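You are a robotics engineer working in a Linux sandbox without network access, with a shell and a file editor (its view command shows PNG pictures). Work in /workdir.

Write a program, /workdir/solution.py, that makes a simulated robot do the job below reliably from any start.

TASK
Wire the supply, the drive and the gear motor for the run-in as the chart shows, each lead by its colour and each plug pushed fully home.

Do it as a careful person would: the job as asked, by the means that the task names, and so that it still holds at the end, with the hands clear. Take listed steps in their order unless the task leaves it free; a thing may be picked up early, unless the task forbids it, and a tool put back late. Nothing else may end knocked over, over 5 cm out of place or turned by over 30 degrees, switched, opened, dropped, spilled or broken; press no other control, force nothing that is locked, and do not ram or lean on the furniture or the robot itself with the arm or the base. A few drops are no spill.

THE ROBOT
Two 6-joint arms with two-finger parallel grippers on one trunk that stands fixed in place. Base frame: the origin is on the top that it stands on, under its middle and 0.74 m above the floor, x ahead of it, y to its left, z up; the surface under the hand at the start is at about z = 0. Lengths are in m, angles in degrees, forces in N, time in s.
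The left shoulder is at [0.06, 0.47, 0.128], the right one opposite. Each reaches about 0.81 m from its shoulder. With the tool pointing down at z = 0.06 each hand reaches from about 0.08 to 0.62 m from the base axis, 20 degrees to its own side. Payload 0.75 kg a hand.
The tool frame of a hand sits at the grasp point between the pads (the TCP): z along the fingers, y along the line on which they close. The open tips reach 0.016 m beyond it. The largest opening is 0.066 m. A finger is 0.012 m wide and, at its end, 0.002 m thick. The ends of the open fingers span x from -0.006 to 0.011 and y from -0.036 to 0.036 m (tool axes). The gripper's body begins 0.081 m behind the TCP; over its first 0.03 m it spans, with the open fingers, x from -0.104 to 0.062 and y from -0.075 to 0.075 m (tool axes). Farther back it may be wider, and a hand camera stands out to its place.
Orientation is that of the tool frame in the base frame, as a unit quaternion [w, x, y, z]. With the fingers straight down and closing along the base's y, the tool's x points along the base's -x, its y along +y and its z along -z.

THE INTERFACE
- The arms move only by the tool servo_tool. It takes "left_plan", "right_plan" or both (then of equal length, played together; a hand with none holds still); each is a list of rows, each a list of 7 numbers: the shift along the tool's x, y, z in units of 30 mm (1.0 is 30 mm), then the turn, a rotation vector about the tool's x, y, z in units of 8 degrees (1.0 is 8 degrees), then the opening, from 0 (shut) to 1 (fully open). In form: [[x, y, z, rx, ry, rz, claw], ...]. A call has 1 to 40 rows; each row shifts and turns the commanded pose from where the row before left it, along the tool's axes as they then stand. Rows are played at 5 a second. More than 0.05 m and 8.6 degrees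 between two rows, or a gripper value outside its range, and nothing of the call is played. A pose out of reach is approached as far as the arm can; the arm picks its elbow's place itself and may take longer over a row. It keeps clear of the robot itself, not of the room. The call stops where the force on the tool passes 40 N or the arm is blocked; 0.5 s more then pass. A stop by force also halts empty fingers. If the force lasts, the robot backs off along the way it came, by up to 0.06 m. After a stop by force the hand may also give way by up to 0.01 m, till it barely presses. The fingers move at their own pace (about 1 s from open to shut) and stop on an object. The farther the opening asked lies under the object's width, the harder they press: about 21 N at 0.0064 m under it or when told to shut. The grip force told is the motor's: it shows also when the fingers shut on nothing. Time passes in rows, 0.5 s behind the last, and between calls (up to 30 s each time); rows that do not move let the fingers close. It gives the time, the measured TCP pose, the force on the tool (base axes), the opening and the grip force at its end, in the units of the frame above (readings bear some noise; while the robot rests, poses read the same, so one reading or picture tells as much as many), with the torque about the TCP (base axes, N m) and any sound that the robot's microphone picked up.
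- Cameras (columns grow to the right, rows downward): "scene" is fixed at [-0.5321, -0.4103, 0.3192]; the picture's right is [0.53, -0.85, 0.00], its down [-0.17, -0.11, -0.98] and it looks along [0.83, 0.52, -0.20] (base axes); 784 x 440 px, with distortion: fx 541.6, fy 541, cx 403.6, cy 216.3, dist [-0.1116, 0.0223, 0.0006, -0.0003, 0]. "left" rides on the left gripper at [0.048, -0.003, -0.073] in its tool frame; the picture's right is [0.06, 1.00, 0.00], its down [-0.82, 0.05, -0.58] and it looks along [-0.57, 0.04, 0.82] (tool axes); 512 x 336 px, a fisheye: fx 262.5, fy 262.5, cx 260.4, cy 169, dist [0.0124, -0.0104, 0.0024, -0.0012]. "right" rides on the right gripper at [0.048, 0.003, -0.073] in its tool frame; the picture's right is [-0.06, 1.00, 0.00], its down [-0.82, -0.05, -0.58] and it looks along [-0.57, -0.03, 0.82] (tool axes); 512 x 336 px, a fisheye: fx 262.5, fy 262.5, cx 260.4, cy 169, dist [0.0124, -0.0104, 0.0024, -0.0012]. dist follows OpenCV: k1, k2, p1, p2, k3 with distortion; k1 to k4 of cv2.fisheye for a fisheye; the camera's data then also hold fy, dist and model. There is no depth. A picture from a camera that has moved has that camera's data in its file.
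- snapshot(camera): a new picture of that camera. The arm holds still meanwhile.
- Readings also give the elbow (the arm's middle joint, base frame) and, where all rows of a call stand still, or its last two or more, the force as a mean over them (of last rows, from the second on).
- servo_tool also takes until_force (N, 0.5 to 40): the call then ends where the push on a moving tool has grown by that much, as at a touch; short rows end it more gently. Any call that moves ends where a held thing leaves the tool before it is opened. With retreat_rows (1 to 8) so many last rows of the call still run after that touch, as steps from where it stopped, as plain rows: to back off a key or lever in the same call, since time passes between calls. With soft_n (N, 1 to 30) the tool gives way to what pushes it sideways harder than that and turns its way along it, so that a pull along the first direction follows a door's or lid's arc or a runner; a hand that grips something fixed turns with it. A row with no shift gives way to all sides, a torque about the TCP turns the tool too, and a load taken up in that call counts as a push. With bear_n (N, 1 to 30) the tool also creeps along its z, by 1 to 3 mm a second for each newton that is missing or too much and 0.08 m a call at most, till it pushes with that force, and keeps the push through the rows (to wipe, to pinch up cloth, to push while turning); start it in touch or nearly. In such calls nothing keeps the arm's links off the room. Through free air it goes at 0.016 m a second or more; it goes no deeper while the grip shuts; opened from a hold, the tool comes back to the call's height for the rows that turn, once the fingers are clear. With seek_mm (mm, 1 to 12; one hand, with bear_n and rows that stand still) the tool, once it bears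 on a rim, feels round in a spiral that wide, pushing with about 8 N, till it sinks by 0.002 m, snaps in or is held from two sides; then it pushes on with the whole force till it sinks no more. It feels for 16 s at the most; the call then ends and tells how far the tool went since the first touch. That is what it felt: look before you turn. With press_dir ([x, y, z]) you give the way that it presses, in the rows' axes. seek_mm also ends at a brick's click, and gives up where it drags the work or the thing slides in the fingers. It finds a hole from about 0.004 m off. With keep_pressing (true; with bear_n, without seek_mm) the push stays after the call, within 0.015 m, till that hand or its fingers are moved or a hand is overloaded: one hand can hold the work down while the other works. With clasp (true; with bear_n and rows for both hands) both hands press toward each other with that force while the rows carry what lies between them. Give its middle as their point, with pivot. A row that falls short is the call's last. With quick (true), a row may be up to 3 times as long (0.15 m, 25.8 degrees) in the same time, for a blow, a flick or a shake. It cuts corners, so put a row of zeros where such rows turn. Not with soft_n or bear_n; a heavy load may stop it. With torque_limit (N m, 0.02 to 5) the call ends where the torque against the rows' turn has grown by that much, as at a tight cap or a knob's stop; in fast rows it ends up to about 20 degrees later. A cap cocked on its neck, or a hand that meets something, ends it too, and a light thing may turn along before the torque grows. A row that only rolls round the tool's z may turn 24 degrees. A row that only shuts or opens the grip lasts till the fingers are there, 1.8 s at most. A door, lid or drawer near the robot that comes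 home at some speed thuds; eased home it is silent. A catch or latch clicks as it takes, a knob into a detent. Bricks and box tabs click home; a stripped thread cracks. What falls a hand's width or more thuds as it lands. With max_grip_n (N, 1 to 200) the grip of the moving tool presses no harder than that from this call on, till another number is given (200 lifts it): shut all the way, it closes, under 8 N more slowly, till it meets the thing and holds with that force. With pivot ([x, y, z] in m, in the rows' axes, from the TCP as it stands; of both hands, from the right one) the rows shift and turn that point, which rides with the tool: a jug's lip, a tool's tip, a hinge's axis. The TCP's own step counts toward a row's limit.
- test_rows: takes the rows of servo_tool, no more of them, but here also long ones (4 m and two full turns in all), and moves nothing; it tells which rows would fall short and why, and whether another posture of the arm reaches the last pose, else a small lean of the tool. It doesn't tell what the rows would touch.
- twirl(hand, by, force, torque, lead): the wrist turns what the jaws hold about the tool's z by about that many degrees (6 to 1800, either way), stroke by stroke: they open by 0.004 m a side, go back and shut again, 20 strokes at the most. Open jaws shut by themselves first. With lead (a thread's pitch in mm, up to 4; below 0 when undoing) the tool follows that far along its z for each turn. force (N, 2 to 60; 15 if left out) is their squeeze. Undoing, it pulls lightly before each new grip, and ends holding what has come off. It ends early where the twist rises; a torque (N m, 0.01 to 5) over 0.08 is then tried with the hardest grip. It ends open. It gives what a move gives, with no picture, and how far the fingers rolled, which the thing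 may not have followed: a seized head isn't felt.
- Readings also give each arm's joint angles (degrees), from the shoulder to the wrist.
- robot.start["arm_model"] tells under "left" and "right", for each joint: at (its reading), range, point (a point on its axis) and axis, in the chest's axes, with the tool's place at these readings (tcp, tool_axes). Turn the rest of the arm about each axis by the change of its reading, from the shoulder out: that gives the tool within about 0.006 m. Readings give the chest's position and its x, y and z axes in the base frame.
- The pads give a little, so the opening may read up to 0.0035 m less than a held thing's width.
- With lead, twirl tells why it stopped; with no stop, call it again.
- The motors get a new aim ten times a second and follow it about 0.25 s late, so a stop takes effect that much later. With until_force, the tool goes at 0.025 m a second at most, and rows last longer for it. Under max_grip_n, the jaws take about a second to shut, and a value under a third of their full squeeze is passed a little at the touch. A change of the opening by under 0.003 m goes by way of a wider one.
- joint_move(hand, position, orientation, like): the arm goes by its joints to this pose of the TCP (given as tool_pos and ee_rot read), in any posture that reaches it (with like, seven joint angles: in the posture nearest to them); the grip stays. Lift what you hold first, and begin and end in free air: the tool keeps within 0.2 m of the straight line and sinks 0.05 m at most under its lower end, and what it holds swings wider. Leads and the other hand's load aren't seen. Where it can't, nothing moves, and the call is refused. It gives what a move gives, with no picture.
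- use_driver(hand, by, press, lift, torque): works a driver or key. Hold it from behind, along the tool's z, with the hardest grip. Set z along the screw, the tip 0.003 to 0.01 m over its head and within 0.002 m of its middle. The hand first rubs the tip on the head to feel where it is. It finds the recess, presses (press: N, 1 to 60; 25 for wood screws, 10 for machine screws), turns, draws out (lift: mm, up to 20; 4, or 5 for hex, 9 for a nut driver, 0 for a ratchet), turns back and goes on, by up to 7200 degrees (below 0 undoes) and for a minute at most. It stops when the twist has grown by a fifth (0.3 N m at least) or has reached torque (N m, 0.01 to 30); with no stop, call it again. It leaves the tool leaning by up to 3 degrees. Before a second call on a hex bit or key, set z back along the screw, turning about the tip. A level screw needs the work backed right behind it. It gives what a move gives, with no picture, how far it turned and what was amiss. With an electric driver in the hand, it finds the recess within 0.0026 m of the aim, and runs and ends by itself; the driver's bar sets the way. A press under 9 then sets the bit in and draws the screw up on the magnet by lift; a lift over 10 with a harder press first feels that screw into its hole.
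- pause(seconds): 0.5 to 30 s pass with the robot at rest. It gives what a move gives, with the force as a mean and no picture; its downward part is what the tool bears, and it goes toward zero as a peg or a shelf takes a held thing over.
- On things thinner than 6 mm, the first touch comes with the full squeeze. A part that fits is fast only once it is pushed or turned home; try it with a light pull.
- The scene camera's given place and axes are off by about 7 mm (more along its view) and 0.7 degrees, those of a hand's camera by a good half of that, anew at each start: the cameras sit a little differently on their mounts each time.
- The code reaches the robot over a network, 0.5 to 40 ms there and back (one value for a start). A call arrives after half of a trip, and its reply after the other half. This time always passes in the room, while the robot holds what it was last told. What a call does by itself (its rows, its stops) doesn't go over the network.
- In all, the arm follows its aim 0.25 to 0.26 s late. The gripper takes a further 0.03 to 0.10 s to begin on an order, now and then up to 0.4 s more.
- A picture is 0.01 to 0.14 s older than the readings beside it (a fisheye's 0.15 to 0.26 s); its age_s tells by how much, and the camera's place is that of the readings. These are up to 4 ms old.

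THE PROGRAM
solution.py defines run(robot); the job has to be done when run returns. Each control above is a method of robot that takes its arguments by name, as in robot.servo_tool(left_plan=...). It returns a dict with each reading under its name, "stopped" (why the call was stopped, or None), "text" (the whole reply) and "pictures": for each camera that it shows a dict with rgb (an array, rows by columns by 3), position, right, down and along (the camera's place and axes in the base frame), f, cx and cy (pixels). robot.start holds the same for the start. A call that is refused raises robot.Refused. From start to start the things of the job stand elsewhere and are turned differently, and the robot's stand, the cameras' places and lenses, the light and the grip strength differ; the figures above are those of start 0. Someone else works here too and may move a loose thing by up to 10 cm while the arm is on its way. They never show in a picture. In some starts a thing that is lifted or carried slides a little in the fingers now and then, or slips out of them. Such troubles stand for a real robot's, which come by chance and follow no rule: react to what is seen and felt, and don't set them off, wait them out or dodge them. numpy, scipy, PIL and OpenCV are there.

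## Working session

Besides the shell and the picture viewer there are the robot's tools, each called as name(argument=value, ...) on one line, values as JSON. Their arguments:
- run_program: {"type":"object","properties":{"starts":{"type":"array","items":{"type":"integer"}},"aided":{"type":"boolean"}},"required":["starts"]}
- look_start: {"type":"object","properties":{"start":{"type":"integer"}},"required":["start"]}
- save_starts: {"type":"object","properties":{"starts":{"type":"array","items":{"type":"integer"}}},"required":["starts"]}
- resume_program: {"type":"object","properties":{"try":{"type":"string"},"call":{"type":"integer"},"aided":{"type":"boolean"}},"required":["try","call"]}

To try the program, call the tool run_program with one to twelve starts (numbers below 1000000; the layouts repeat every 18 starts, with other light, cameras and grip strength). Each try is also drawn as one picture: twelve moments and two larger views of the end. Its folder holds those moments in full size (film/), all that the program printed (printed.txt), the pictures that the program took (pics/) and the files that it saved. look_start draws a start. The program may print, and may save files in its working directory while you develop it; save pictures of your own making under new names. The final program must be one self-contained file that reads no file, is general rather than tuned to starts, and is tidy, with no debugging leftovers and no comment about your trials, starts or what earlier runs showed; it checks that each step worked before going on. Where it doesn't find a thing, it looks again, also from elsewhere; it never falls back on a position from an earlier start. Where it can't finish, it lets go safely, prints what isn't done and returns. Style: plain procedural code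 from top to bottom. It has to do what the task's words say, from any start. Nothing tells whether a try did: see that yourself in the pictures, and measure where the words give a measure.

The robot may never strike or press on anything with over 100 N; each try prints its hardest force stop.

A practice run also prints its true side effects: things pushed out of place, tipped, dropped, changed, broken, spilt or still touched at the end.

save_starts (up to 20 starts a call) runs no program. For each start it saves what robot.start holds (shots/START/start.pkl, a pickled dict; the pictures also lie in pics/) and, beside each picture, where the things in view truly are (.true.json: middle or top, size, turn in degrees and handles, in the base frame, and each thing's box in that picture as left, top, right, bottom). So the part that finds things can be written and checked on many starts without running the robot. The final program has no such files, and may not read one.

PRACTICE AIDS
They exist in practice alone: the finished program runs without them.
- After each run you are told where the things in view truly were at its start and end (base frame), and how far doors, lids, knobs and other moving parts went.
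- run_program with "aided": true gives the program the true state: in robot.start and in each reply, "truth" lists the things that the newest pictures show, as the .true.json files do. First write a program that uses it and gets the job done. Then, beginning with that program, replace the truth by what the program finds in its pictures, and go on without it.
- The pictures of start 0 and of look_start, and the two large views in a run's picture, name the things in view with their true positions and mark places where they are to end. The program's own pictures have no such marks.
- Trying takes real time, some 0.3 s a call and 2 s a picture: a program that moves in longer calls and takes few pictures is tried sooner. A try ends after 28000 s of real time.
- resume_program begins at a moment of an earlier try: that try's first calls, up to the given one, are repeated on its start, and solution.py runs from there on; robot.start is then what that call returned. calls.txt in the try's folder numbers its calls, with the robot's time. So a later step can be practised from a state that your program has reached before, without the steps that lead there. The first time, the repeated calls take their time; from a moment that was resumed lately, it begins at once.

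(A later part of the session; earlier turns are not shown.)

```bash
cd /workdir; cat src/a_base.py src/b_bench.py src/c_move.py
```

```text
"""Wire the supply, the drive and the gear motor with the four coloured leads.

Lengths are in metres and angles in degrees.  The bench frame has its origin on the bench under the middle of the
drive's face, x into the faces, y to the left along them and z up.  A pose is a pair (position, rotation matrix).
"""
import functools
import itertools

import cv2
import numpy as np
from scipy import ndimage
from scipy.spatial.transform import Rotation

HANDS = ("left", "right")
SIDE = {"left": 1.0, "right": -1.0}
COLOURS = ("red", "black", "orange", "green")

# The three faces stand in one plane; each socket is a coloured disc at this place along it.
SOCKETS = {
    "24 V": ("red", 0.299), "12 V": ("red", 0.249), "0 V": ("black", 0.199),
    "+": ("red", 0.081), "-": ("black", 0.029), "MOTOR": ("orange", -0.027), "ENCODER": ("green", -0.083),
    "motor POWER": ("orange", -0.211), "motor ENCODER": ("green", -0.269),
}
SOCKET_HEIGHT = 0.048
DISC_RADIUS = 0.0135

# The arm: shoulder, elbow offset, link lengths and joint ranges.
SHOULDER = np.array([0.06, 0.47, 0.1283])
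ELBOW = np.array([0.05956, 0.0, 0.3])
FOREARM = 0.3
HAND_LENGTH = 0.2
JOINT_LOW = np.array([-172.0, -100.0, 20.0, -120.0, 12.0, -172.5])
JOINT_HIGH = np.array([172.0, 67.0, 174.0, 120.0, 122.0, 172.5])
FULL_OPENING = 0.066
TIP_REACH = 0.016


# ---------------------------------------------------------------- geometry

def unit(v):
    v = np.asarray(v, float)
    return v / (np.linalg.norm(v, axis=-1, keepdims=True) + 1e-12)


def wrap(angle):
    return (angle + 180.0) % 360.0 - 180.0


def ramp(value, zero, one):
    return np.clip((value - zero) / (one - zero), 0.0, 1.0)


def rot_x(angle):
    c, s = np.cos(np.radians(angle)), np.sin(np.radians(angle))
    return np.array([[1, 0, 0], [0, c, -s], [0, s, c]])


def rot_y(angle):
    c, s = np.cos(np.radians(angle)), np.sin(np.radians(angle))
    return np.array([[c, 0, s], [0, 1, 0], [-s, 0, c]])


def rot_z(angle):
    c, s = np.cos(np.radians(angle)), np.sin(np.radians(angle))
    return np.array([[c, -s, 0], [s, c, 0], [0, 0, 1]])


def turn(vector):
    return cv2.Rodrigues(np.radians(np.asarray(vector, float)))[0]


def turn_of(matrix):
    return Rotation.from_matrix(matrix).as_rotvec(degrees=True)


def rolled(pose, angle):
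    return pose[0], pose[1] @ rot_x(angle)


def compose(outer, inner):
    return outer[0] + outer[1] @ inner[0], outer[1] @ inner[1]


def moved(pose, shift):
    return pose[0] + shift, pose[1]


def invert(pose):
    return -pose[1].T @ pose[0], pose[1].T


def apply(pose, points):
    return np.asarray(points, float) @ pose[1].T + pose[0]


def tool_axes(heading, pitch=0.0, roll=0.0):
    """Fingers down with the camera looking toward the heading; pitch leans the fingertips that way."""
    return rot_z(heading) @ rot_y(-pitch) @ rot_x(roll) @ rot_y(180)


def tool_angles(axes):
    heading, pitch, roll = Rotation.from_matrix(axes @ rot_y(180)).as_euler("ZYX", degrees=True)
    return np.array([heading, -pitch, roll])


def least_squares(residual, start, centre, spread, rounds=4):
    """Robust Gauss-Newton fit of residuals (in standard deviations) with a normal prior on the parameters."""
    x = np.array(start, float)
    for done in range(rounds):
        error = residual(x)
        slope = np.array([(residual(x + step) - error) / 1e-3 for step in np.diag(spread) * 1e-3]).T
        scale = max(2.0, 2.0 * np.median(abs(error))) if len(error) else 1.0
        weighted = slope / (1.0 + (error / scale) ** 2)[:, None] if done else slope
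        x -= spread * np.linalg.solve(weighted.T @ slope + np.eye(len(x)), weighted.T @ error + (x - centre) / spread)
    return x


# ---------------------------------------------------------------- kinematics

def shoulder(hand):
    return SHOULDER * [1, SIDE[hand], 1]


def arm_chain(hand, q):
    """Elbow, wrist and tool pose at these joint angles."""
    upper = rot_z(-SIDE[hand] * q[0]) @ rot_y(q[1])
    fore = upper @ rot_y(q[2] - 90)
    axes = fore @ rot_x(-SIDE[hand] * q[3]) @ rot_y(q[4]) @ rot_x(-SIDE[hand] * q[5]) @ rot_y(90)
    elbow = shoulder(hand) + upper @ ELBOW
    wrist = elbow + FOREARM * fore[:, 0]
    return elbow, wrist, (wrist + HAND_LENGTH * axes[:, 2], axes)


def forward(hand, q):
    return arm_chain(hand, q)[2]


def inverse(hand, pose):
    """Joint angles (elbow up) for a tool pose, or None beyond the arm's length."""
    to_wrist = pose[0] - HAND_LENGTH * pose[1][:, 2] - shoulder(hand)
    out, span, upper = np.hypot(*to_wrist[:2]), np.linalg.norm(to_wrist), np.linalg.norm(ELBOW)
    if not 0.05 < span < upper + FOREARM - 1e-4:
        return None
    swing = np.degrees(np.arctan2(to_wrist[1], to_wrist[0]))
    rise = np.arctan2(to_wrist[2], out) + np.arccos((upper ** 2 + span ** 2 - FOREARM ** 2) / (2 * upper * span))
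    lean = 90 - np.degrees(rise + np.arctan2(ELBOW[0], ELBOW[2]))
    droop = np.degrees(np.arctan2(upper * np.sin(rise) - to_wrist[2], out - upper * np.cos(rise)))
    m = (rot_z(swing) @ rot_y(droop)).T @ pose[1] @ rot_y(-90)
    twist, bend, roll = np.degrees([np.arctan2(m[1, 0], -m[2, 0]), np.arccos(np.clip(m[0, 0], -1, 1)),
                                    np.arctan2(m[0, 1], m[0, 2])])
    return np.array([-SIDE[hand] * swing, lean, droop - lean + 90, -SIDE[hand] * twist, bend, -SIDE[hand] * roll])


def jacobian(hand, q):
    """Shift (m) and turn (degrees) of the tool for a degree of each joint."""
    p, axes = forward(hand, q)
    poses = [forward(hand, q + step) for step in np.eye(6) * 1e-3]
    return np.array([np.r_[a - p, turn_of(b @ axes.T)] for a, b in poses]).T / 1e-3


# ---------------------------------------------------------------- pictures

def given_camera(picture):
    u, _, vt = np.linalg.svd(np.array([picture["right"], picture["down"], picture["along"]]).T)
    return np.array(picture["position"], float), u @ vt


def lens(picture, slope):
    """Distance from the picture's middle, in focal lengths, of a ray this many radians off the axis."""
    k = picture["dist"]
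    if picture["model"] == "fisheye":
        return slope * np.polyval([k[3], k[2], k[1], k[0], 1.0], slope ** 2)
    r = np.tan(np.minimum(slope, 1.0))
    return r * np.polyval([k[4], k[1], k[0], 1.0], r ** 2)


def project(picture, points):
    """Pixels of points given in the camera's frame."""
    across = np.hypot(points[..., 0], points[..., 1]) + 1e-12
    scale = lens(picture, np.arctan2(across, points[..., 2])) / across
    return points[..., :2] * scale[..., None] * [picture["f"], picture["fy"]] + [picture["cx"], picture["cy"]]


def rays(picture, pixels):
    flat = (np.asarray(pixels, float) - [picture["cx"], picture["cy"]]) / [picture["f"], picture["fy"]]
    slopes = np.linspace(0, 1.5 if picture["model"] == "fisheye" else 1.0, 600)
    slope = np.interp(np.linalg.norm(flat, axis=-1), lens(picture, slopes), slopes)[..., None]
    return np.concatenate([unit(flat) * np.sin(slope), np.cos(slope)], axis=-1)


def on_level(picture, camera, pixels, height):
    ray = rays(picture, pixels) @ camera[1].T
    return camera[0] + ray * ((height - camera[0][2]) / np.minimum(ray[..., 2:], -1e-3))


def sample(image, pixels):
    if image.ndim == 3:
        return np.stack([sample(image[..., k], pixels) for k in range(image.shape[2])], axis=-1)
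    return ndimage.map_coordinates(image, [pixels[..., 1], pixels[..., 0]], output=float, order=1, mode="nearest")


def inside(picture, pixels, margin):
    rows, columns = picture["rgb"].shape[:2]
    return np.all((pixels >= margin) & (pixels <= [columns - 1 - margin, rows - 1 - margin]), axis=-1)


def likeness(rgb, colour):
    """How much (0 to 1) each colour value looks like the named colour."""
    r, g, b = np.moveaxis(np.asarray(rgb, np.float32), -1, 0)
    hue = (g - b) / (np.maximum(r - np.minimum(g, b), 0) + 5)
    if colour == "red":
        return ramp((r - np.maximum(g, b)) / (r + 10), 0.2, 0.42) * ramp(hue, 0.24, 0.14)
    if colour == "orange":
        return ramp((r - b) / (r + 10), 0.3, 0.5) * ramp(hue, 0.15, 0.25) * ramp(hue, 0.62, 0.52)
    if colour == "green":
        return ramp((g - r) / (g + 10), 0.22, 0.38) * ramp((g - b) / (g + 10), 0.04, 0.18)
    if colour == "blue":
        return ramp((b - r) / (b + 10), 0.17, 0.3) * ramp((b - g) / (b + 10), 0.0, 0.1)
    return ramp(np.maximum(np.maximum(r, g), b), 70, 40)


# ---------------------------------------------------------------- finding the sockets

def socket_place(name):
    return np.array([0.0, SOCKETS[name][1], SOCKET_HEIGHT])


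def bench_pose(place):
    return np.array([place[0], place[1], 0.0]), rot_z(place[2])


def blobs(picture, colour):
    """Middles of the small compact patches of a colour."""
    mask = ndimage.binary_fill_holes(likeness(picture["rgb"], colour) > 0.4).astype(np.uint8)
    _, _, stats, middles = cv2.connectedComponentsWithStats(mask)
    size, longest = stats[:, cv2.CC_STAT_AREA], stats[:, 2:4].max(axis=1)
    return middles[(size >= 6) & (longest < 60) & (size > 0.15 * longest ** 2)]


def find_bench(picture):
    """Rough (x, y, turn) of the row of sockets from one picture, or None."""
    camera = given_camera(picture)
    names = [name for name in SOCKETS if SOCKETS[name][0] != "black"]
    places = np.array([socket_place(name) for name in names])
    pixels = {colour: blobs(picture, colour) for colour in ("red", "orange", "green")}
    seen = []
    for k, name in enumerate(names):
        for pixel in pixels[SOCKETS[name][0]]:
            spot = on_level(picture, camera, pixel, SOCKET_HEIGHT)
            if spot[0] > 0 and np.hypot(*spot[:2]) < 0.7:
                seen.append((k, pixel, spot))
    best = (3.0, None)
    for (i, _, a), (j, _, b) in itertools.combinations(seen, 2):
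        apart = places[i, 1] - places[j, 1]
        if apart < 0.1 or abs(np.linalg.norm(a - b) / apart - 1) > 0.15:
            continue
        along = (a - b) / apart
        expected = project(picture, apply(invert(camera), a + np.outer(places[:, 1] - places[i, 1], along)))
        matches = {}
        for k, pixel, _ in seen:
            miss = np.linalg.norm(pixel - expected[k]) / picture["f"] * np.linalg.norm(a - camera[0])
            if miss < matches.get(k, (0.009,))[0]:
                matches[k] = (miss, pixel)
        score = sum(1 - 0.5 * miss / 0.009 for miss, _ in matches.values())
        place = np.r_[(a - places[i, 1] * along)[:2], np.degrees(np.arctan2(-along[0], along[1]))]
        if score > best[0] and apply(invert(bench_pose(place)), camera[0])[0] < -0.03:
            best = (score, place, matches)
    if best[1] is None:
        return None
    _, place, matches = best

    def residual(x):
        view = camera[0] + x[3:6], turn(x[6:]) @ camera[1]
        expected = project(picture, apply(compose(invert(view), bench_pose(x)), places[list(matches)]))
        return (expected - [pixel for _, pixel in matches.values()]).ravel()

    start, askew = np.r_[place, np.zeros(6)], 3.0 if picture["model"] == "fisheye" else 0.7
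    return least_squares(residual, start, start, np.r_[0.1, 0.1, 10, [0.005] * 3, [askew] * 3])[:3]


def supply_socket(bench, picture):
    """The supply's socket from which the chart's red line starts, or None if the picture does not show it.

    Two red dots stand side by side there, 24 V on the left, and one of them has no line.
    """
    camera, image = compose(invert(bench_pose(bench)), given_camera(picture)), np.asarray(picture["rgb"], np.uint8)
    sight = rays(picture, np.moveaxis(np.indices(image.shape[:2])[::-1], 0, -1)) @ camera[1].T
    ahead = (CHART_DEPTH - camera[0] @ CHART_NORMAL) / np.maximum(sight @ CHART_NORMAL, 1e-3)
    places = camera[0] + sight * ahead[..., None]
    paper = cv2.medianBlur(image, 15) + 1.0
    red, green, blue = np.moveaxis(image / paper, -1, 0)
    ink = (red - green > 0.14) & (green - blue < 0.3 * (red - green)) & (face_likeness(paper) > 0.5)
    on_chart = (abs(places[..., 1]) < 0.4) & (abs(places[..., 2] - 0.17) < 0.11)
    labels, count = ndimage.label(ink & on_chart, np.ones((3, 3)))
    marks = [places[labels == k] for k in range(1, count + 1)]
    dots = [mark.mean(axis=0) for mark in marks if 0.01 < np.linalg.norm(np.ptp(mark, axis=0)) < 0.03]
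    lines = [mark for mark in marks if np.linalg.norm(np.ptp(mark, axis=0)) > 0.07]
    for dot, line in itertools.product(dots, lines):
        end = line[(np.linalg.norm(line - dot, axis=1) < 0.045) & (abs(line[:, 2] - dot[2]) < 0.008)]
        at_top = dot[2] > max(line[:, 2].min() + 0.04, line[:, 2].max() - 0.025)
        if len(end) and at_top and 0.016 < abs(end[:, 1].mean() - dot[1]) < 0.04:
            return "24 V" if end[:, 1].mean() > dot[1] else "12 V"
    return None


CHART_NORMAL = np.array([0.87, 0.0, -0.5])
CHART_DEPTH = 0.17


# ---------------------------------------------------------------- moving the arms

def take_reading(job, reply):
    """Keep the joint angles (sharpened by the finer reading of the tool's place) and the grip of both arms."""
    for hand in HANDS:
        q = np.delete(np.array(reply[hand + "_joint angles"], float), 2)
        slope = jacobian(hand, q)[:3]
        miss = reply[hand + "_tool_pos"] - forward(hand, q)[0]
        job[hand]["q"] = q + slope.T @ np.linalg.solve(slope @ slope.T + 0.003 ** 2 * np.eye(3), miss)
        job[hand]["opening"] = reply[hand + "_opening"]
        job[hand]["force"] = np.array(reply.get(hand + "_mean force", reply[hand + "_wrist_force"]), float)


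def footing(hand, bench, errors):
    """The pose that takes places worked out from an arm's joints into the bench frame."""
    tilt = turn([errors[15], errors[16], 0.0])
    return compose(invert(bench_pose(bench)), (shoulder(hand) - tilt @ shoulder(hand) + errors[12:15], tilt))


def tool(job, hand, q=None):
    """The true pose of the tool in the bench frame."""
    arm = job[hand]
    return compose(arm["footing"], forward(hand, (arm["q"] if q is None else q) + arm["errors"][:6]))


def joints_for(job, hand, pose):
    """The joint readings at which the tool truly has this pose, or None where the arm cannot."""
    q = inverse(hand, compose(invert(job[hand]["footing"]), pose))
    if q is None:
        return None
    q = q - job[hand]["errors"][:6]
    return q if np.all(q > JOINT_LOW) and np.all(q < JOINT_HIGH) else None


def friction_band(hand, q):
    """How far each joint's command leads it at rest under its load, and how much more it takes to move it."""
    out = np.hypot(*(arm_chain(hand, q)[1] - shoulder(hand))[:2])
    return np.array([0.0, 0.25 - 3.2 * out, -0.45, -0.1, 0.0, 0.0]), np.array([0.11, 0.3 + 1.7 * out, 0.32, 0.04, 0.04, 0.04])


def send(job, hand, aims, opening=None, rest=1):
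    """Play commanded joint angles as rows and wait; True if the arm was not stopped."""
    arm = job[hand]
    arm["claw"] = arm["claw"] if opening is None else float(np.clip(opening / FULL_OPENING, 0, 1))
    rows, last = [], forward(hand, arm["aim"])
    for aim in aims:
        goal = forward(hand, aim)
        spin = turn_of(last[1].T @ goal[1])
        parts = int(max(np.linalg.norm(goal[0] - last[0]) / 0.045, np.linalg.norm(spin) / 8.2)) + 1
        for part in range(parts):
            axes = last[1] @ turn(spin * part / parts)
            rows.append([*(axes.T @ (goal[0] - last[0]) / parts / 0.03), *(spin / parts / 8), arm["claw"]])
        last, arm["aim"] = goal, aim
    rows += [[0.0] * 6 + [arm["claw"]]] * rest
    for first in range(0, len(rows), 40):
        reply = job["robot"].servo_tool(**{hand + "_plan": np.array(rows[first:first + 40]).tolist()})
        take_reading(job, reply)
        job["heard"] += " " + str(reply.get("heard", ""))
        if reply["stopped"] or any("out of reach" in key for key in reply):
            arm["aim"], arm["stopped"] = arm["q"].copy(), reply["stopped"]
            arm["unsure"] = not (reply["stopped"] and "now the measured one" in reply["stopped"])
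            return False
    return True


def follow(job, hand, path, opening=None, rest=1, learn=0.7):
    """Lead the joints through these angles, each command ahead by the joint's friction, and learn that friction.

    The motors' aims follow a command only once it is some way off, so the wrist rolls a little before the last one.
    """
    arm = job[hand]
    aims, last, way = [], arm["q"], np.zeros(6, int)
    for q in path:
        way = np.where(abs(q - last) > 0.02, np.sign(q - last), way).astype(int)
        sag, friction = friction_band(hand, q)
        aims.append(q + sag + way * friction + arm["lag"][0] + way * arm["lag"][1])
        last = q
    free = send(job, hand, aims[:-1] + [aims[-1] + [0, 0, 0, 0, 0, ROLL_BACK], aims[-1]], opening, rest)
    if free:
        miss = learn * np.clip(last - arm["q"], -0.6, 0.6)
        arm["lag"] += [miss * np.r_[0.7 * abs(way[:3]), 1, 1, 0.5], miss * np.r_[0.3 * way[:3], 0, 0, 0]]
        arm["lag"] = np.clip(arm["lag"], [[-1.2], [-0.08]], [[1.2], [0.3]])
    return free


def wound_heading(job, hand, q):
    """The tool's heading, counted on beyond half a turn as the wrist rolls."""
    rough = SIDE[hand] * (q[5] - q[0]) - job["bench"][2]
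    return rough + wrap(tool_angles(tool(job, hand, q)[1])[0] - rough)


def joint_path(start, goal):
    return list(np.linspace(start, goal, int(abs(goal - start).max() / 3) + 2)[1:])


def straight_path(job, hand, start, goal, step=0.02):
    """Joint angles along the straight line between two sets of joint angles, or None where it leaves the reach."""
    ends = []
    for q in (start, goal):
        place, axes = tool(job, hand, q)
        ends.append(np.r_[place, wound_heading(job, hand, q), tool_angles(axes)[1:]])
    change = ends[1] - ends[0]
    count = int(max(np.linalg.norm(change[:3]) / step, np.linalg.norm(change[3:]) / 7.0)) + 1
    path = []
    for k in range(1, count):
        between = ends[0] + change * k / count
        path.append(joints_for(job, hand, (between[:3], tool_axes(*between[3:]))))
    return None if any(q is None for q in path) else path + [goal]


def nudge_for(job, hand, pose, point):
    """The joint step that brings a point of the tool to its place in this pose; the angles count for less."""
    arm = job[hand]
    now = tool(job, hand)
    to_bench = arm["footing"][1]
    slope = jacobian(hand, arm["q"] + arm["errors"][:6])
    spin = to_bench @ slope[3:]
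    shift = to_bench @ slope[:3] + np.cross(np.radians(spin.T), now[1] @ point).T
    miss = np.r_[(apply(pose, point) - apply(now, point)) / 0.0003, turn_of(pose[1] @ now[1].T) / 0.6]
    slope = np.vstack([shift / 0.0003, spin / 0.6])
    return np.linalg.solve(slope.T @ slope + 0.05 * np.eye(6), slope.T @ miss)


ROLL_BACK = 1.6
```

```bash
cd /workdir; cat src/d_calib.py src/e_plug.py src/g_start.py
```

```text
# ---------------------------------------------------------------- calibration on the sockets

def camera_in_tool(arm, errors=None):
    errors = arm["errors"] if errors is None else errors
    return arm["mount"][0] + errors[6:9], arm["mount"][1] @ turn(errors[9:12])


def camera_of(job, view, bench=None, errors=None):
    """The true pose in the bench frame of the camera that took a view."""
    arm = job[view["hand"]]
    errors = arm["errors"] if errors is None else errors
    foot = arm["footing"] if bench is None else footing(view["hand"], bench, errors)
    return compose(foot, compose(forward(view["hand"], view["q"] + errors[:6]), camera_in_tool(arm, errors)))


def look(job, hand):
    view = dict(job["robot"].snapshot(camera=hand)["pictures"][hand])
    view.update(hand=hand, q=job[hand]["q"].copy(), opening=job[hand]["opening"])
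    view["image"] = np.asarray(view["rgb"], np.float32)
    view["open"] = finger_distance(job, view)
    return view


def finger_outlines(opening, corners=None):
    """The outlines of both fingers as their camera sees them, in the tool's frame."""
    outline = FINGER_OUTLINE[:corners] + [0, opening / 2, 0]
    points = np.concatenate([np.linspace(a, b, 4, endpoint=False) + (b - a) / 8 for a, b in zip(outline, outline[1:])])
    return np.array([points, points * [1, -1, 1]])


def finger_distance(job, view):
    """For each pixel, how far it lies from the fingers and the dark corners of the picture."""
    arm = job[view["hand"]]
    rows, columns = np.indices(view["rgb"].shape[:2])
    clear = (np.hypot(columns - view["cx"], rows - view["cy"]) < 1.11 * view["f"]).astype(np.uint8)
    for outline in project(view, apply(invert(camera_in_tool(arm)), finger_outlines(view["opening"]))):
        cv2.fillPoly(clear, [np.round(outline).astype(np.int32)], 0)
    return cv2.distanceTransform(clear, cv2.DIST_L2, 3) - (0 if arm["fingers"] else 14)


def finger_edges(job, views):
    """Points on the outline of the open fingers, from the brightest value of each pixel in these views."""
    view = dict(views[-1], image=np.max([view["image"] for view in views], axis=0))
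    points = finger_outlines(view["opening"], 4)
    pixels = project(view, apply(invert(camera_in_tool(job[view["hand"]])), points))
    normals = unit(np.gradient(pixels, axis=1)[..., ::-1] * [1, -1]) * [[[1]], [[-1]]]
    edges = []
    for finger, outline, outward in zip(points, pixels, normals):
        shifts = np.stack(np.meshgrid(*[np.arange(-30, 31.0)] * 2), axis=-1).reshape(-1, 1, 2)
        bright = ramp(view["image"].max(axis=-1), 45, 80)
        step = (sample(bright, outline + shifts + 3 * outward) - sample(bright, outline + shifts - 3 * outward)).sum(axis=1)
        found, rating = find_edges(view, outline + shifts[np.argmax(step)], outward, 5,
                                   lambda inner, outer: ramp(outer.max(axis=-1) / (inner.max(axis=-1) + 1), 1.3, 1.6))
        edges.append((finger[rating > 0.5], found[rating > 0.5], outward[rating > 0.5]))
    return [view] + [np.concatenate(pair) for pair in zip(*edges)]


def find_edges(view, pixels, normals, reach, is_edge):
    """Along each outward normal, the sub-pixel place of the nearest step from a thing to its surroundings.

    is_edge(inner, outer) rates the colours on both sides of a step from 0 to 1.  Gives the places and their ratings.
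    """
    steps = np.arange(-reach - 3, reach + 3.01, 0.5)
    profile = sample(view["image"], pixels[:, None] + normals[:, None] * steps[:, None])
    inner, outer = (profile[:, 1:-11] + profile[:, :-12]) / 2, (profile[:, 11:-1] + profile[:, 12:]) / 2
    rating = is_edge(inner, outer)
    sharpness = np.linalg.norm(profile[:, 8:-4] - profile[:, 4:-8], axis=-1)
    best = np.argmax(rating * sharpness * (1 - 0.4 * abs(steps[6:-6]) / reach), axis=1)
    each = np.arange(len(pixels))
    inner, outer = inner[each, best], outer[each, best]
    window = profile[each[:, None], best[:, None] + np.arange(2, 11)]
    across = outer - inner
    weights = across + 2.0 * (across @ [0.3, 0.59, 0.11])[:, None] * [0.9, 1.77, 0.33]
    share = ((window - inner[:, None]) * weights[:, None]).sum(-1) / ((across * weights).sum(-1)[:, None] + 1e-6)
    places = pixels + normals * (steps[6:-6][best] + 2.25 - 0.5 * np.clip(share, -0.2, 1.2).sum(axis=1))[:, None]
    return places, rating[each, best] * ramp(np.linalg.norm(across, axis=-1), 8, 20) * inside(view, places, 4)


def disc_rim(name, count=32, radius=DISC_RADIUS):
    angles = np.arange(count) * 2 * np.pi / count
    return socket_place(name) + radius * np.c_[0 * angles, np.cos(angles), np.sin(angles)]


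def outline_normals(outline):
    along = np.roll(outline, -1, axis=0) - np.roll(outline, 1, axis=0)
    normals = unit(along[:, ::-1] * [1, -1])
    return normals * np.sign((normals * (outline - outline.mean(axis=0))).sum())


def face_likeness(rgb):
    top, low = rgb.max(axis=-1), rgb.min(axis=-1)
    return ramp((top - low) / (top + 10), 0.42, 0.3) * ramp(rgb[..., 1], 26, 40)


def disc_edges(view, camera, search):
    """Points of the discs' rims, their pixels and normals; search is how many pixels the camera may be off."""
    to_camera, rims = invert(camera), {}
    for name in SOCKETS:
        sight = camera[0] - socket_place(name)
        outline = project(view, apply(to_camera, disc_rim(name)))
        if -unit(sight)[0] > 0.22 and np.linalg.norm(sight) < 0.42 and inside(view, outline.mean(axis=0), 0):
            rims[name] = outline
    scores = {}
    for name, outline in rims.items():
        middle = outline.mean(axis=0)
        shifts = np.stack(np.meshgrid(*[np.arange(-search, search + 1.0)] * 2), axis=-1)[..., None, :]
        like = likeness(view["image"], SOCKETS[name][0]) * (view["open"] > 1)
        inner = sample(like, middle + 0.72 * (outline[::2] - middle) + shifts)
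        outer = sample(face_likeness(view["image"]) * (1 - like), middle + 1.3 * (outline[::2] - middle) + shifts)
        scores[name] = (inner * outer).mean(axis=-1)
    found = []
    if scores:
        together = sum(ndimage.maximum_filter(score, 1 + search // 3) ** 2 for score in scores.values())
        near = together > together.max() - 1e-6
        near = ndimage.binary_dilation(near, np.ones((3, 3)), iterations=1 + search // 5)
    for name, score in scores.items():
        score = ndimage.gaussian_filter(score, 1.0) * near
        row, column = np.unravel_index(np.argmax(score), score.shape)
        if score[row, column] < (0.5 if search > 8 else 0.2):
            continue
        colour, normals = SOCKETS[name][0], outline_normals(rims[name])
        pixels, rating = find_edges(
            view, rims[name] + [column - search, row - search], normals, 3,
            lambda inner, outer: likeness(inner, colour) * face_likeness(outer) * ramp(outer[..., 1] / (inner.min(axis=-1) + 4), 1.4, 2))
        good = (rating > 0.5) & (sample(view["open"], pixels) > 4)
        if good.sum() >= 9:
            found.append((name, disc_rim(name)[good], pixels[good], normals[good]))
    return found


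def edge_misses(view, to_camera, points, pixels, normals):
    return ((project(view, apply(to_camera, points)) - pixels) * normals).sum(axis=-1)


def disc_misses(view, camera, discs):
    points, pixels, normals = (np.concatenate([disc[k] for disc in discs]) for k in (1, 2, 3))
    return edge_misses(view, invert(camera), points, pixels, normals)


def calibrate(job):
    """Fit the bench's place, the joints' zero errors and the cameras' mounts to all views of the discs."""
    views = [view for view in job["views"] if view["discs"]]
    spread = np.r_[0.02, 0.02, 2.0, np.tile(np.r_[0.8, 0.8, 0.8, 2.0, 2.0, 3.0, [0.004] * 3, [0.3] * 3, [0.002] * 3, 0.25, 0.25, 0.3], 2)]
    whiteners = []

    def misses(x, view, wobble=0.0):
        errors = x[3:].reshape(2, -1)[HANDS.index(view["hand"])]
        return disc_misses(view, camera_of(job, dict(view, q=view["q"] + wobble), x[:3], errors), view["discs"]) + errors[17]

    def residual(x):
        parts = [whitener @ misses(x, view) for whitener, view in zip(whiteners, views)]
        for hand, errors in zip(HANDS, x[3:].reshape(2, -1)):
            if job[hand]["fingers"]:
                view, *edges = job[hand]["fingers"]
                parts.append(edge_misses(view, invert(camera_in_tool(job[hand], errors)), *edges) / 0.7)
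        return np.concatenate(parts + [np.zeros(0)])

    x = np.r_[job["bench"], job["left"]["errors"], job["right"]["errors"]]
    for view in views:
        slope = np.array([misses(x, view, step) - misses(x, view) for step in np.eye(6) * JOINT_WOBBLE])
        sizes, ways = np.linalg.eigh(slope.T @ slope + EDGE_NOISE ** 2 * np.eye(slope.shape[1]))
        whiteners.append((ways / np.sqrt(sizes)) @ ways.T)
    x = least_squares(residual, x, np.r_[job["rough bench"], np.zeros(36)], spread, rounds=5)
    job["bench"] = x[:3]
    for hand, errors in zip(HANDS, x[3:].reshape(2, -1)):
        job[hand].update(errors=errors, footing=footing(hand, x[:3], errors))


JOINT_WOBBLE = 0.05
EDGE_NOISE = 0.4
FINGER_OUTLINE = np.array([[-0.0197, 0.0051, -0.035], [-0.0018, 0.0, 0.0152], [0.0085, 0.0, 0.0162], [0.0186, 0.023, -0.035],
                           [0.0252, 0.0254, -0.0435], [0.0274, 0.027, -0.054], [0.0178, 0.0275, -0.059], [0.0174, 0.028, -0.085],
                           [-0.037, 0.01, -0.085], [-0.0197, 0.0051, -0.035]])


# ---------------------------------------------------------------- measuring a plug

def plug_parts(colour):
    """Surface points of a plug's body and strain relief; x runs toward the pin from the front of the body."""
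    angles = (np.arange(32) + 0.5) * 2 * np.pi / 32
    ring = np.c_[0 * angles, np.cos(angles), np.sin(angles)]
    half_width, half_height, corner, bevel = BOX_BODY if colour == "green" else ROUND_BODY
    core = np.sign(ring) * [0, half_width - corner, half_height - corner]
    stations = [(0, bevel), (0.3 * bevel, 0.3 * bevel), (bevel, 0), (BODY_LENGTH / 2, 0)]
    body = [core + ring * (corner - inset) - [x, 0, 0] for back, inset in stations for x in (back, BODY_LENGTH - back)]
    relief = [ring * 0.0045 - [BODY_LENGTH, 0, 0], ring * CABLE_RADIUS - [BODY_LENGTH + RELIEF_LENGTH, 0, 0]]
    return np.concatenate(body), np.concatenate(relief)


def plug_outline(view, colour, seen):
    """Points on the outline of a plug at this pose in the camera's frame, with their pixels and outward normals."""
    parts = plug_parts(colour)
    hulls = []
    for part in parts:
        corners = project(view, apply(seen, part)).astype(np.float32)
        order = cv2.convexHull(corners, returnPoints=False).ravel()
        hulls.append((part[np.r_[order, order[0]]], corners[np.r_[order, order[0]]]))
    outline = []
    for (points, corners), (_, other) in zip(hulls, hulls[::-1]):
        run = np.r_[0, np.cumsum(np.linalg.norm(np.diff(corners, axis=0), axis=1))]
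        marks = np.arange(0, run[-1], max(2.0, run[-1] / 80))
        points = np.stack([np.interp(marks, run, column) for column in points.T], axis=-1)
        pixels = project(view, apply(seen, points))
        free = np.array([cv2.pointPolygonTest(other, tuple(pixel.tolist()), True) < -2.5 for pixel in pixels])
        free &= points[:, 0] > 0.001 - BODY_LENGTH - RELIEF_LENGTH
        outline.append((points[free], pixels[free], outline_normals(pixels)[free]))
    return [np.concatenate(pair) for pair in zip(*outline)]


def dark_likeness(rgb):
    """Black plastic: dark, and not the blue of the bench in shadow."""
    r, g, b = np.moveaxis(np.asarray(rgb, np.float32), -1, 0)
    spread = (np.maximum(np.maximum(r, g), b) - np.minimum(np.minimum(r, g), b)) / (np.maximum(r, b) + 12)
    return ramp(g, 95, 70) * ramp(spread, 0.3, 0.18)


def lead_likeness(rgb, colour):
    return dark_likeness(rgb) if colour == "black" else likeness(rgb, colour)


def plug_edges(view, colour, seen, reach):
    def is_edge(inner, outer):
        if colour == "black":
            return lead_likeness(inner, colour) * ramp(outer.max(axis=-1) - inner.max(axis=-1), 8, 20)
        return lead_likeness(inner, colour) * (1 - lead_likeness(outer, colour))

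    points, pixels, normals = plug_outline(view, colour, seen)
    pixels, rating = find_edges(view, pixels, normals, reach, is_edge)
    visible = sample(view["open"], pixels) > 2
    good = visible & (rating > 0.4)
    return points[good], pixels[good], normals[good], max(visible.sum(), len(good) // 2, 1)


def shifted(pose, x):
    """A plug's pose, shifted along and turned about its own axes at the middle of its body."""
    middle = np.array([-BODY_LENGTH / 2, 0.0, 0.0])
    return compose(pose, (x[:3] + middle - turn(x[3:6]) @ middle, turn(x[3:6])))


def tilted(pose, angle):
    return shifted(pose, np.array([0, 0, 0, 0, angle, 0]))


def fit_plug(view, colour, camera, pose, spread, reaches=(7, 4, 3), touching=False):
    """Fit a plug's outline, starting at a pose known within the spread; also gives the share of the outline found.

    The outline may seem a little swollen, most at the sides.  A touching plug has the tip of its pin on the face.
    """
    def misses(x):
        sideways = abs(points[:, 1]) / LYING_HEIGHT
        swell = x[6] + sideways ** 2 * (x[7] + x[8] * (1 + 2 * points[:, 0] / BODY_LENGTH))
        return edge_misses(view, compose(to_camera, shifted(pose, x)), points, pixels, normals) + swell

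    def residual(x):
        gap = apply(shifted(pose, x), [PIN_LENGTH[colour], 0, 0])[0] - 0.0004
        return np.r_[misses(x) / (EDGE_NOISE * np.sqrt(max(len(points) / 25, 1))), touching * gap / 0.0004]

    x, to_camera, share = np.zeros(9), invert(camera), 0.0
    for reach in reaches:
        points, pixels, normals, count = plug_edges(view, colour, compose(to_camera, shifted(pose, x)), reach)
        if len(points) < 10:
            return pose, 0.0
        x = least_squares(residual, x, np.zeros(9), np.r_[spread, 0.25, 0.5, 0.4], rounds=3)
        share = np.sum(abs(misses(x)) < 1.2) / count
    return shifted(pose, x), share


BODY_LENGTH = 0.0297
ROUND_BODY = (0.0079, 0.0079, 0.0079, 0.0012)
BOX_BODY = (0.0078, 0.0073, 0.0015, 0.0015)
BOX_SHELL = (0.0055, 0.0035)
RELIEF_LENGTH = 0.011
PIN_LENGTH = {"red": 0.0132, "black": 0.0132, "orange": 0.0088, "green": 0.0122}
LYING_HEIGHT = 0.0075
CABLE_RADIUS = 0.0023


# ---------------------------------------------------------------- getting ready

def new_job(robot):
    job = {"robot": robot, "views": [], "plugged": [], "bench": None, "heard": "", "working": None, "failed": [], "steps": 0, "last roll": 0,
           "chart": dict(CHART), "map": {}, "lying": {}, "expected": {}, "setbacks": dict.fromkeys(COLOURS, 0)}
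    for colour in COLOURS:
        forget(job, colour)
    for hand in HANDS:
        job[hand] = {"errors": np.zeros(18), "lag": np.zeros((2, 6)), "claw": 1.0, "fingers": None, "unsure": True, "load": []}
    take_reading(job, robot.start)
    for hand in HANDS:
        job[hand]["mount"] = compose(invert(forward(hand, job[hand]["q"])), given_camera(robot.start["pictures"][hand]))
    return job


def assume_bench(job, place):
    job["bench"] = job["rough bench"] = place
    for hand in HANDS:
        job[hand]["footing"] = footing(hand, place, job[hand]["errors"])


def own_side(job, hand):
    """1 where the arm stands at the left end of the row of sockets, -1 at the right end."""
    return np.sign(apply(invert(bench_pose(job["bench"])), shoulder(hand))[1])


def learn_arm(job, hand):
    """Look at the sockets from several sides, to learn how the arm and its camera truly stand."""
    side, views = own_side(job, hand), []
    for x, y, z, heading, pitch in CALIBRATION_POSES:
        known = sum(len(view["discs"]) for view in views) >= 6
        margin = 0.02 if known else 0.045
        goal = nearest_posture(job, hand, (x, side * y, z), side * heading, pitch, FULL_OPENING, margin)
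        if goal is None or not go(job, hand, goal, FULL_OPENING, margin):
            continue
        view = look(job, hand)
        view.update(discs=disc_edges(view, camera_of(job, view), 16 if known else 45), survey=z > 0.12)
        views.append(view)
        job["views"].append(view)
        if len(views) > 2:
            job[hand]["fingers"] = finger_edges(job, views)
        calibrate(job)
    for view in views:
        view["open"] = finger_distance(job, view)
        view["discs"] = disc_edges(view, camera_of(job, view), 6)
    calibrate(job)
    return sum(len(view["discs"]) for view in views) >= 8


def first_pictures(job):
    """The scene camera's picture at the start, then new ones as the hands tour high above the bench."""
    yield job["robot"].start["pictures"]["scene"]
    for x, y, heading, pitch, cameras in TOUR:
        for hand in HANDS:
            take_over(job, hand)
            goal = inverse(hand, (np.array([x, SIDE[hand] * y, TOUR_HEIGHT]), tool_axes(SIDE[hand] * heading, pitch)))
            raised = raised_posture(hand, job[hand]["q"], TOUR_HEIGHT)
            follow(job, hand, joint_path(job[hand]["q"], raised) + joint_path(raised, goal), FULL_OPENING, rest=2)
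        for camera in cameras:
            yield job["robot"].snapshot(camera=camera)["pictures"][camera]


def get_ready(job):
    """Find the sockets, read the chart, learn both arms and find the leads; False if the sockets are not found."""
    for picture in first_pictures(job):
        place = find_bench(picture) if job["bench"] is None else job["bench"]
        if place is not None:
            assume_bench(job, place)
            source = supply_socket(place, picture)
            note("bench", place, "chart", source)
            if source is not None:
                job["chart"]["red"] = source, "+"
                break
    if job["bench"] is None:
        return False
    learnt = []
    for hand in HANDS:
        work_with(job, hand)
        learnt.append(learn_arm(job, hand))
    note("learnt", learnt, [sum(len(view["discs"]) for view in job["views"] if view["hand"] == hand) for hand in HANDS])
    for view in job["views"]:
        if view["survey"]:
            notice(job, view)
    return any(learnt)


CHART = {"red": ("24 V", "+"), "black": ("0 V", "-"), "orange": ("MOTOR", "motor POWER"), "green": ("ENCODER", "motor ENCODER")}
TOUR = ((0.36, 0.47, 0, 0, ("scene",)), (0.08, 0.17, -10, 20, ("scene", *HANDS)), (0.54, 0.35, -150, -25, HANDS))
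TOUR_HEIGHT = 0.35
CALIBRATION_POSES = ((-0.1, 0.17, 0.19, 0, 0), (-0.1, 0.03, 0.15, 0, 8), (-0.09, 0.12, 0.1, -50, 5), (-0.06, 0.04, 0.075, 0, 15),
                     (-0.1, 0.12, 0.1, 50, 5), (-0.075, 0.24, 0.08, 0, 22), (-0.14, 0.25, 0.2, 0, -15), (-0.12, 0.08, 0.2, 0, -20))
```

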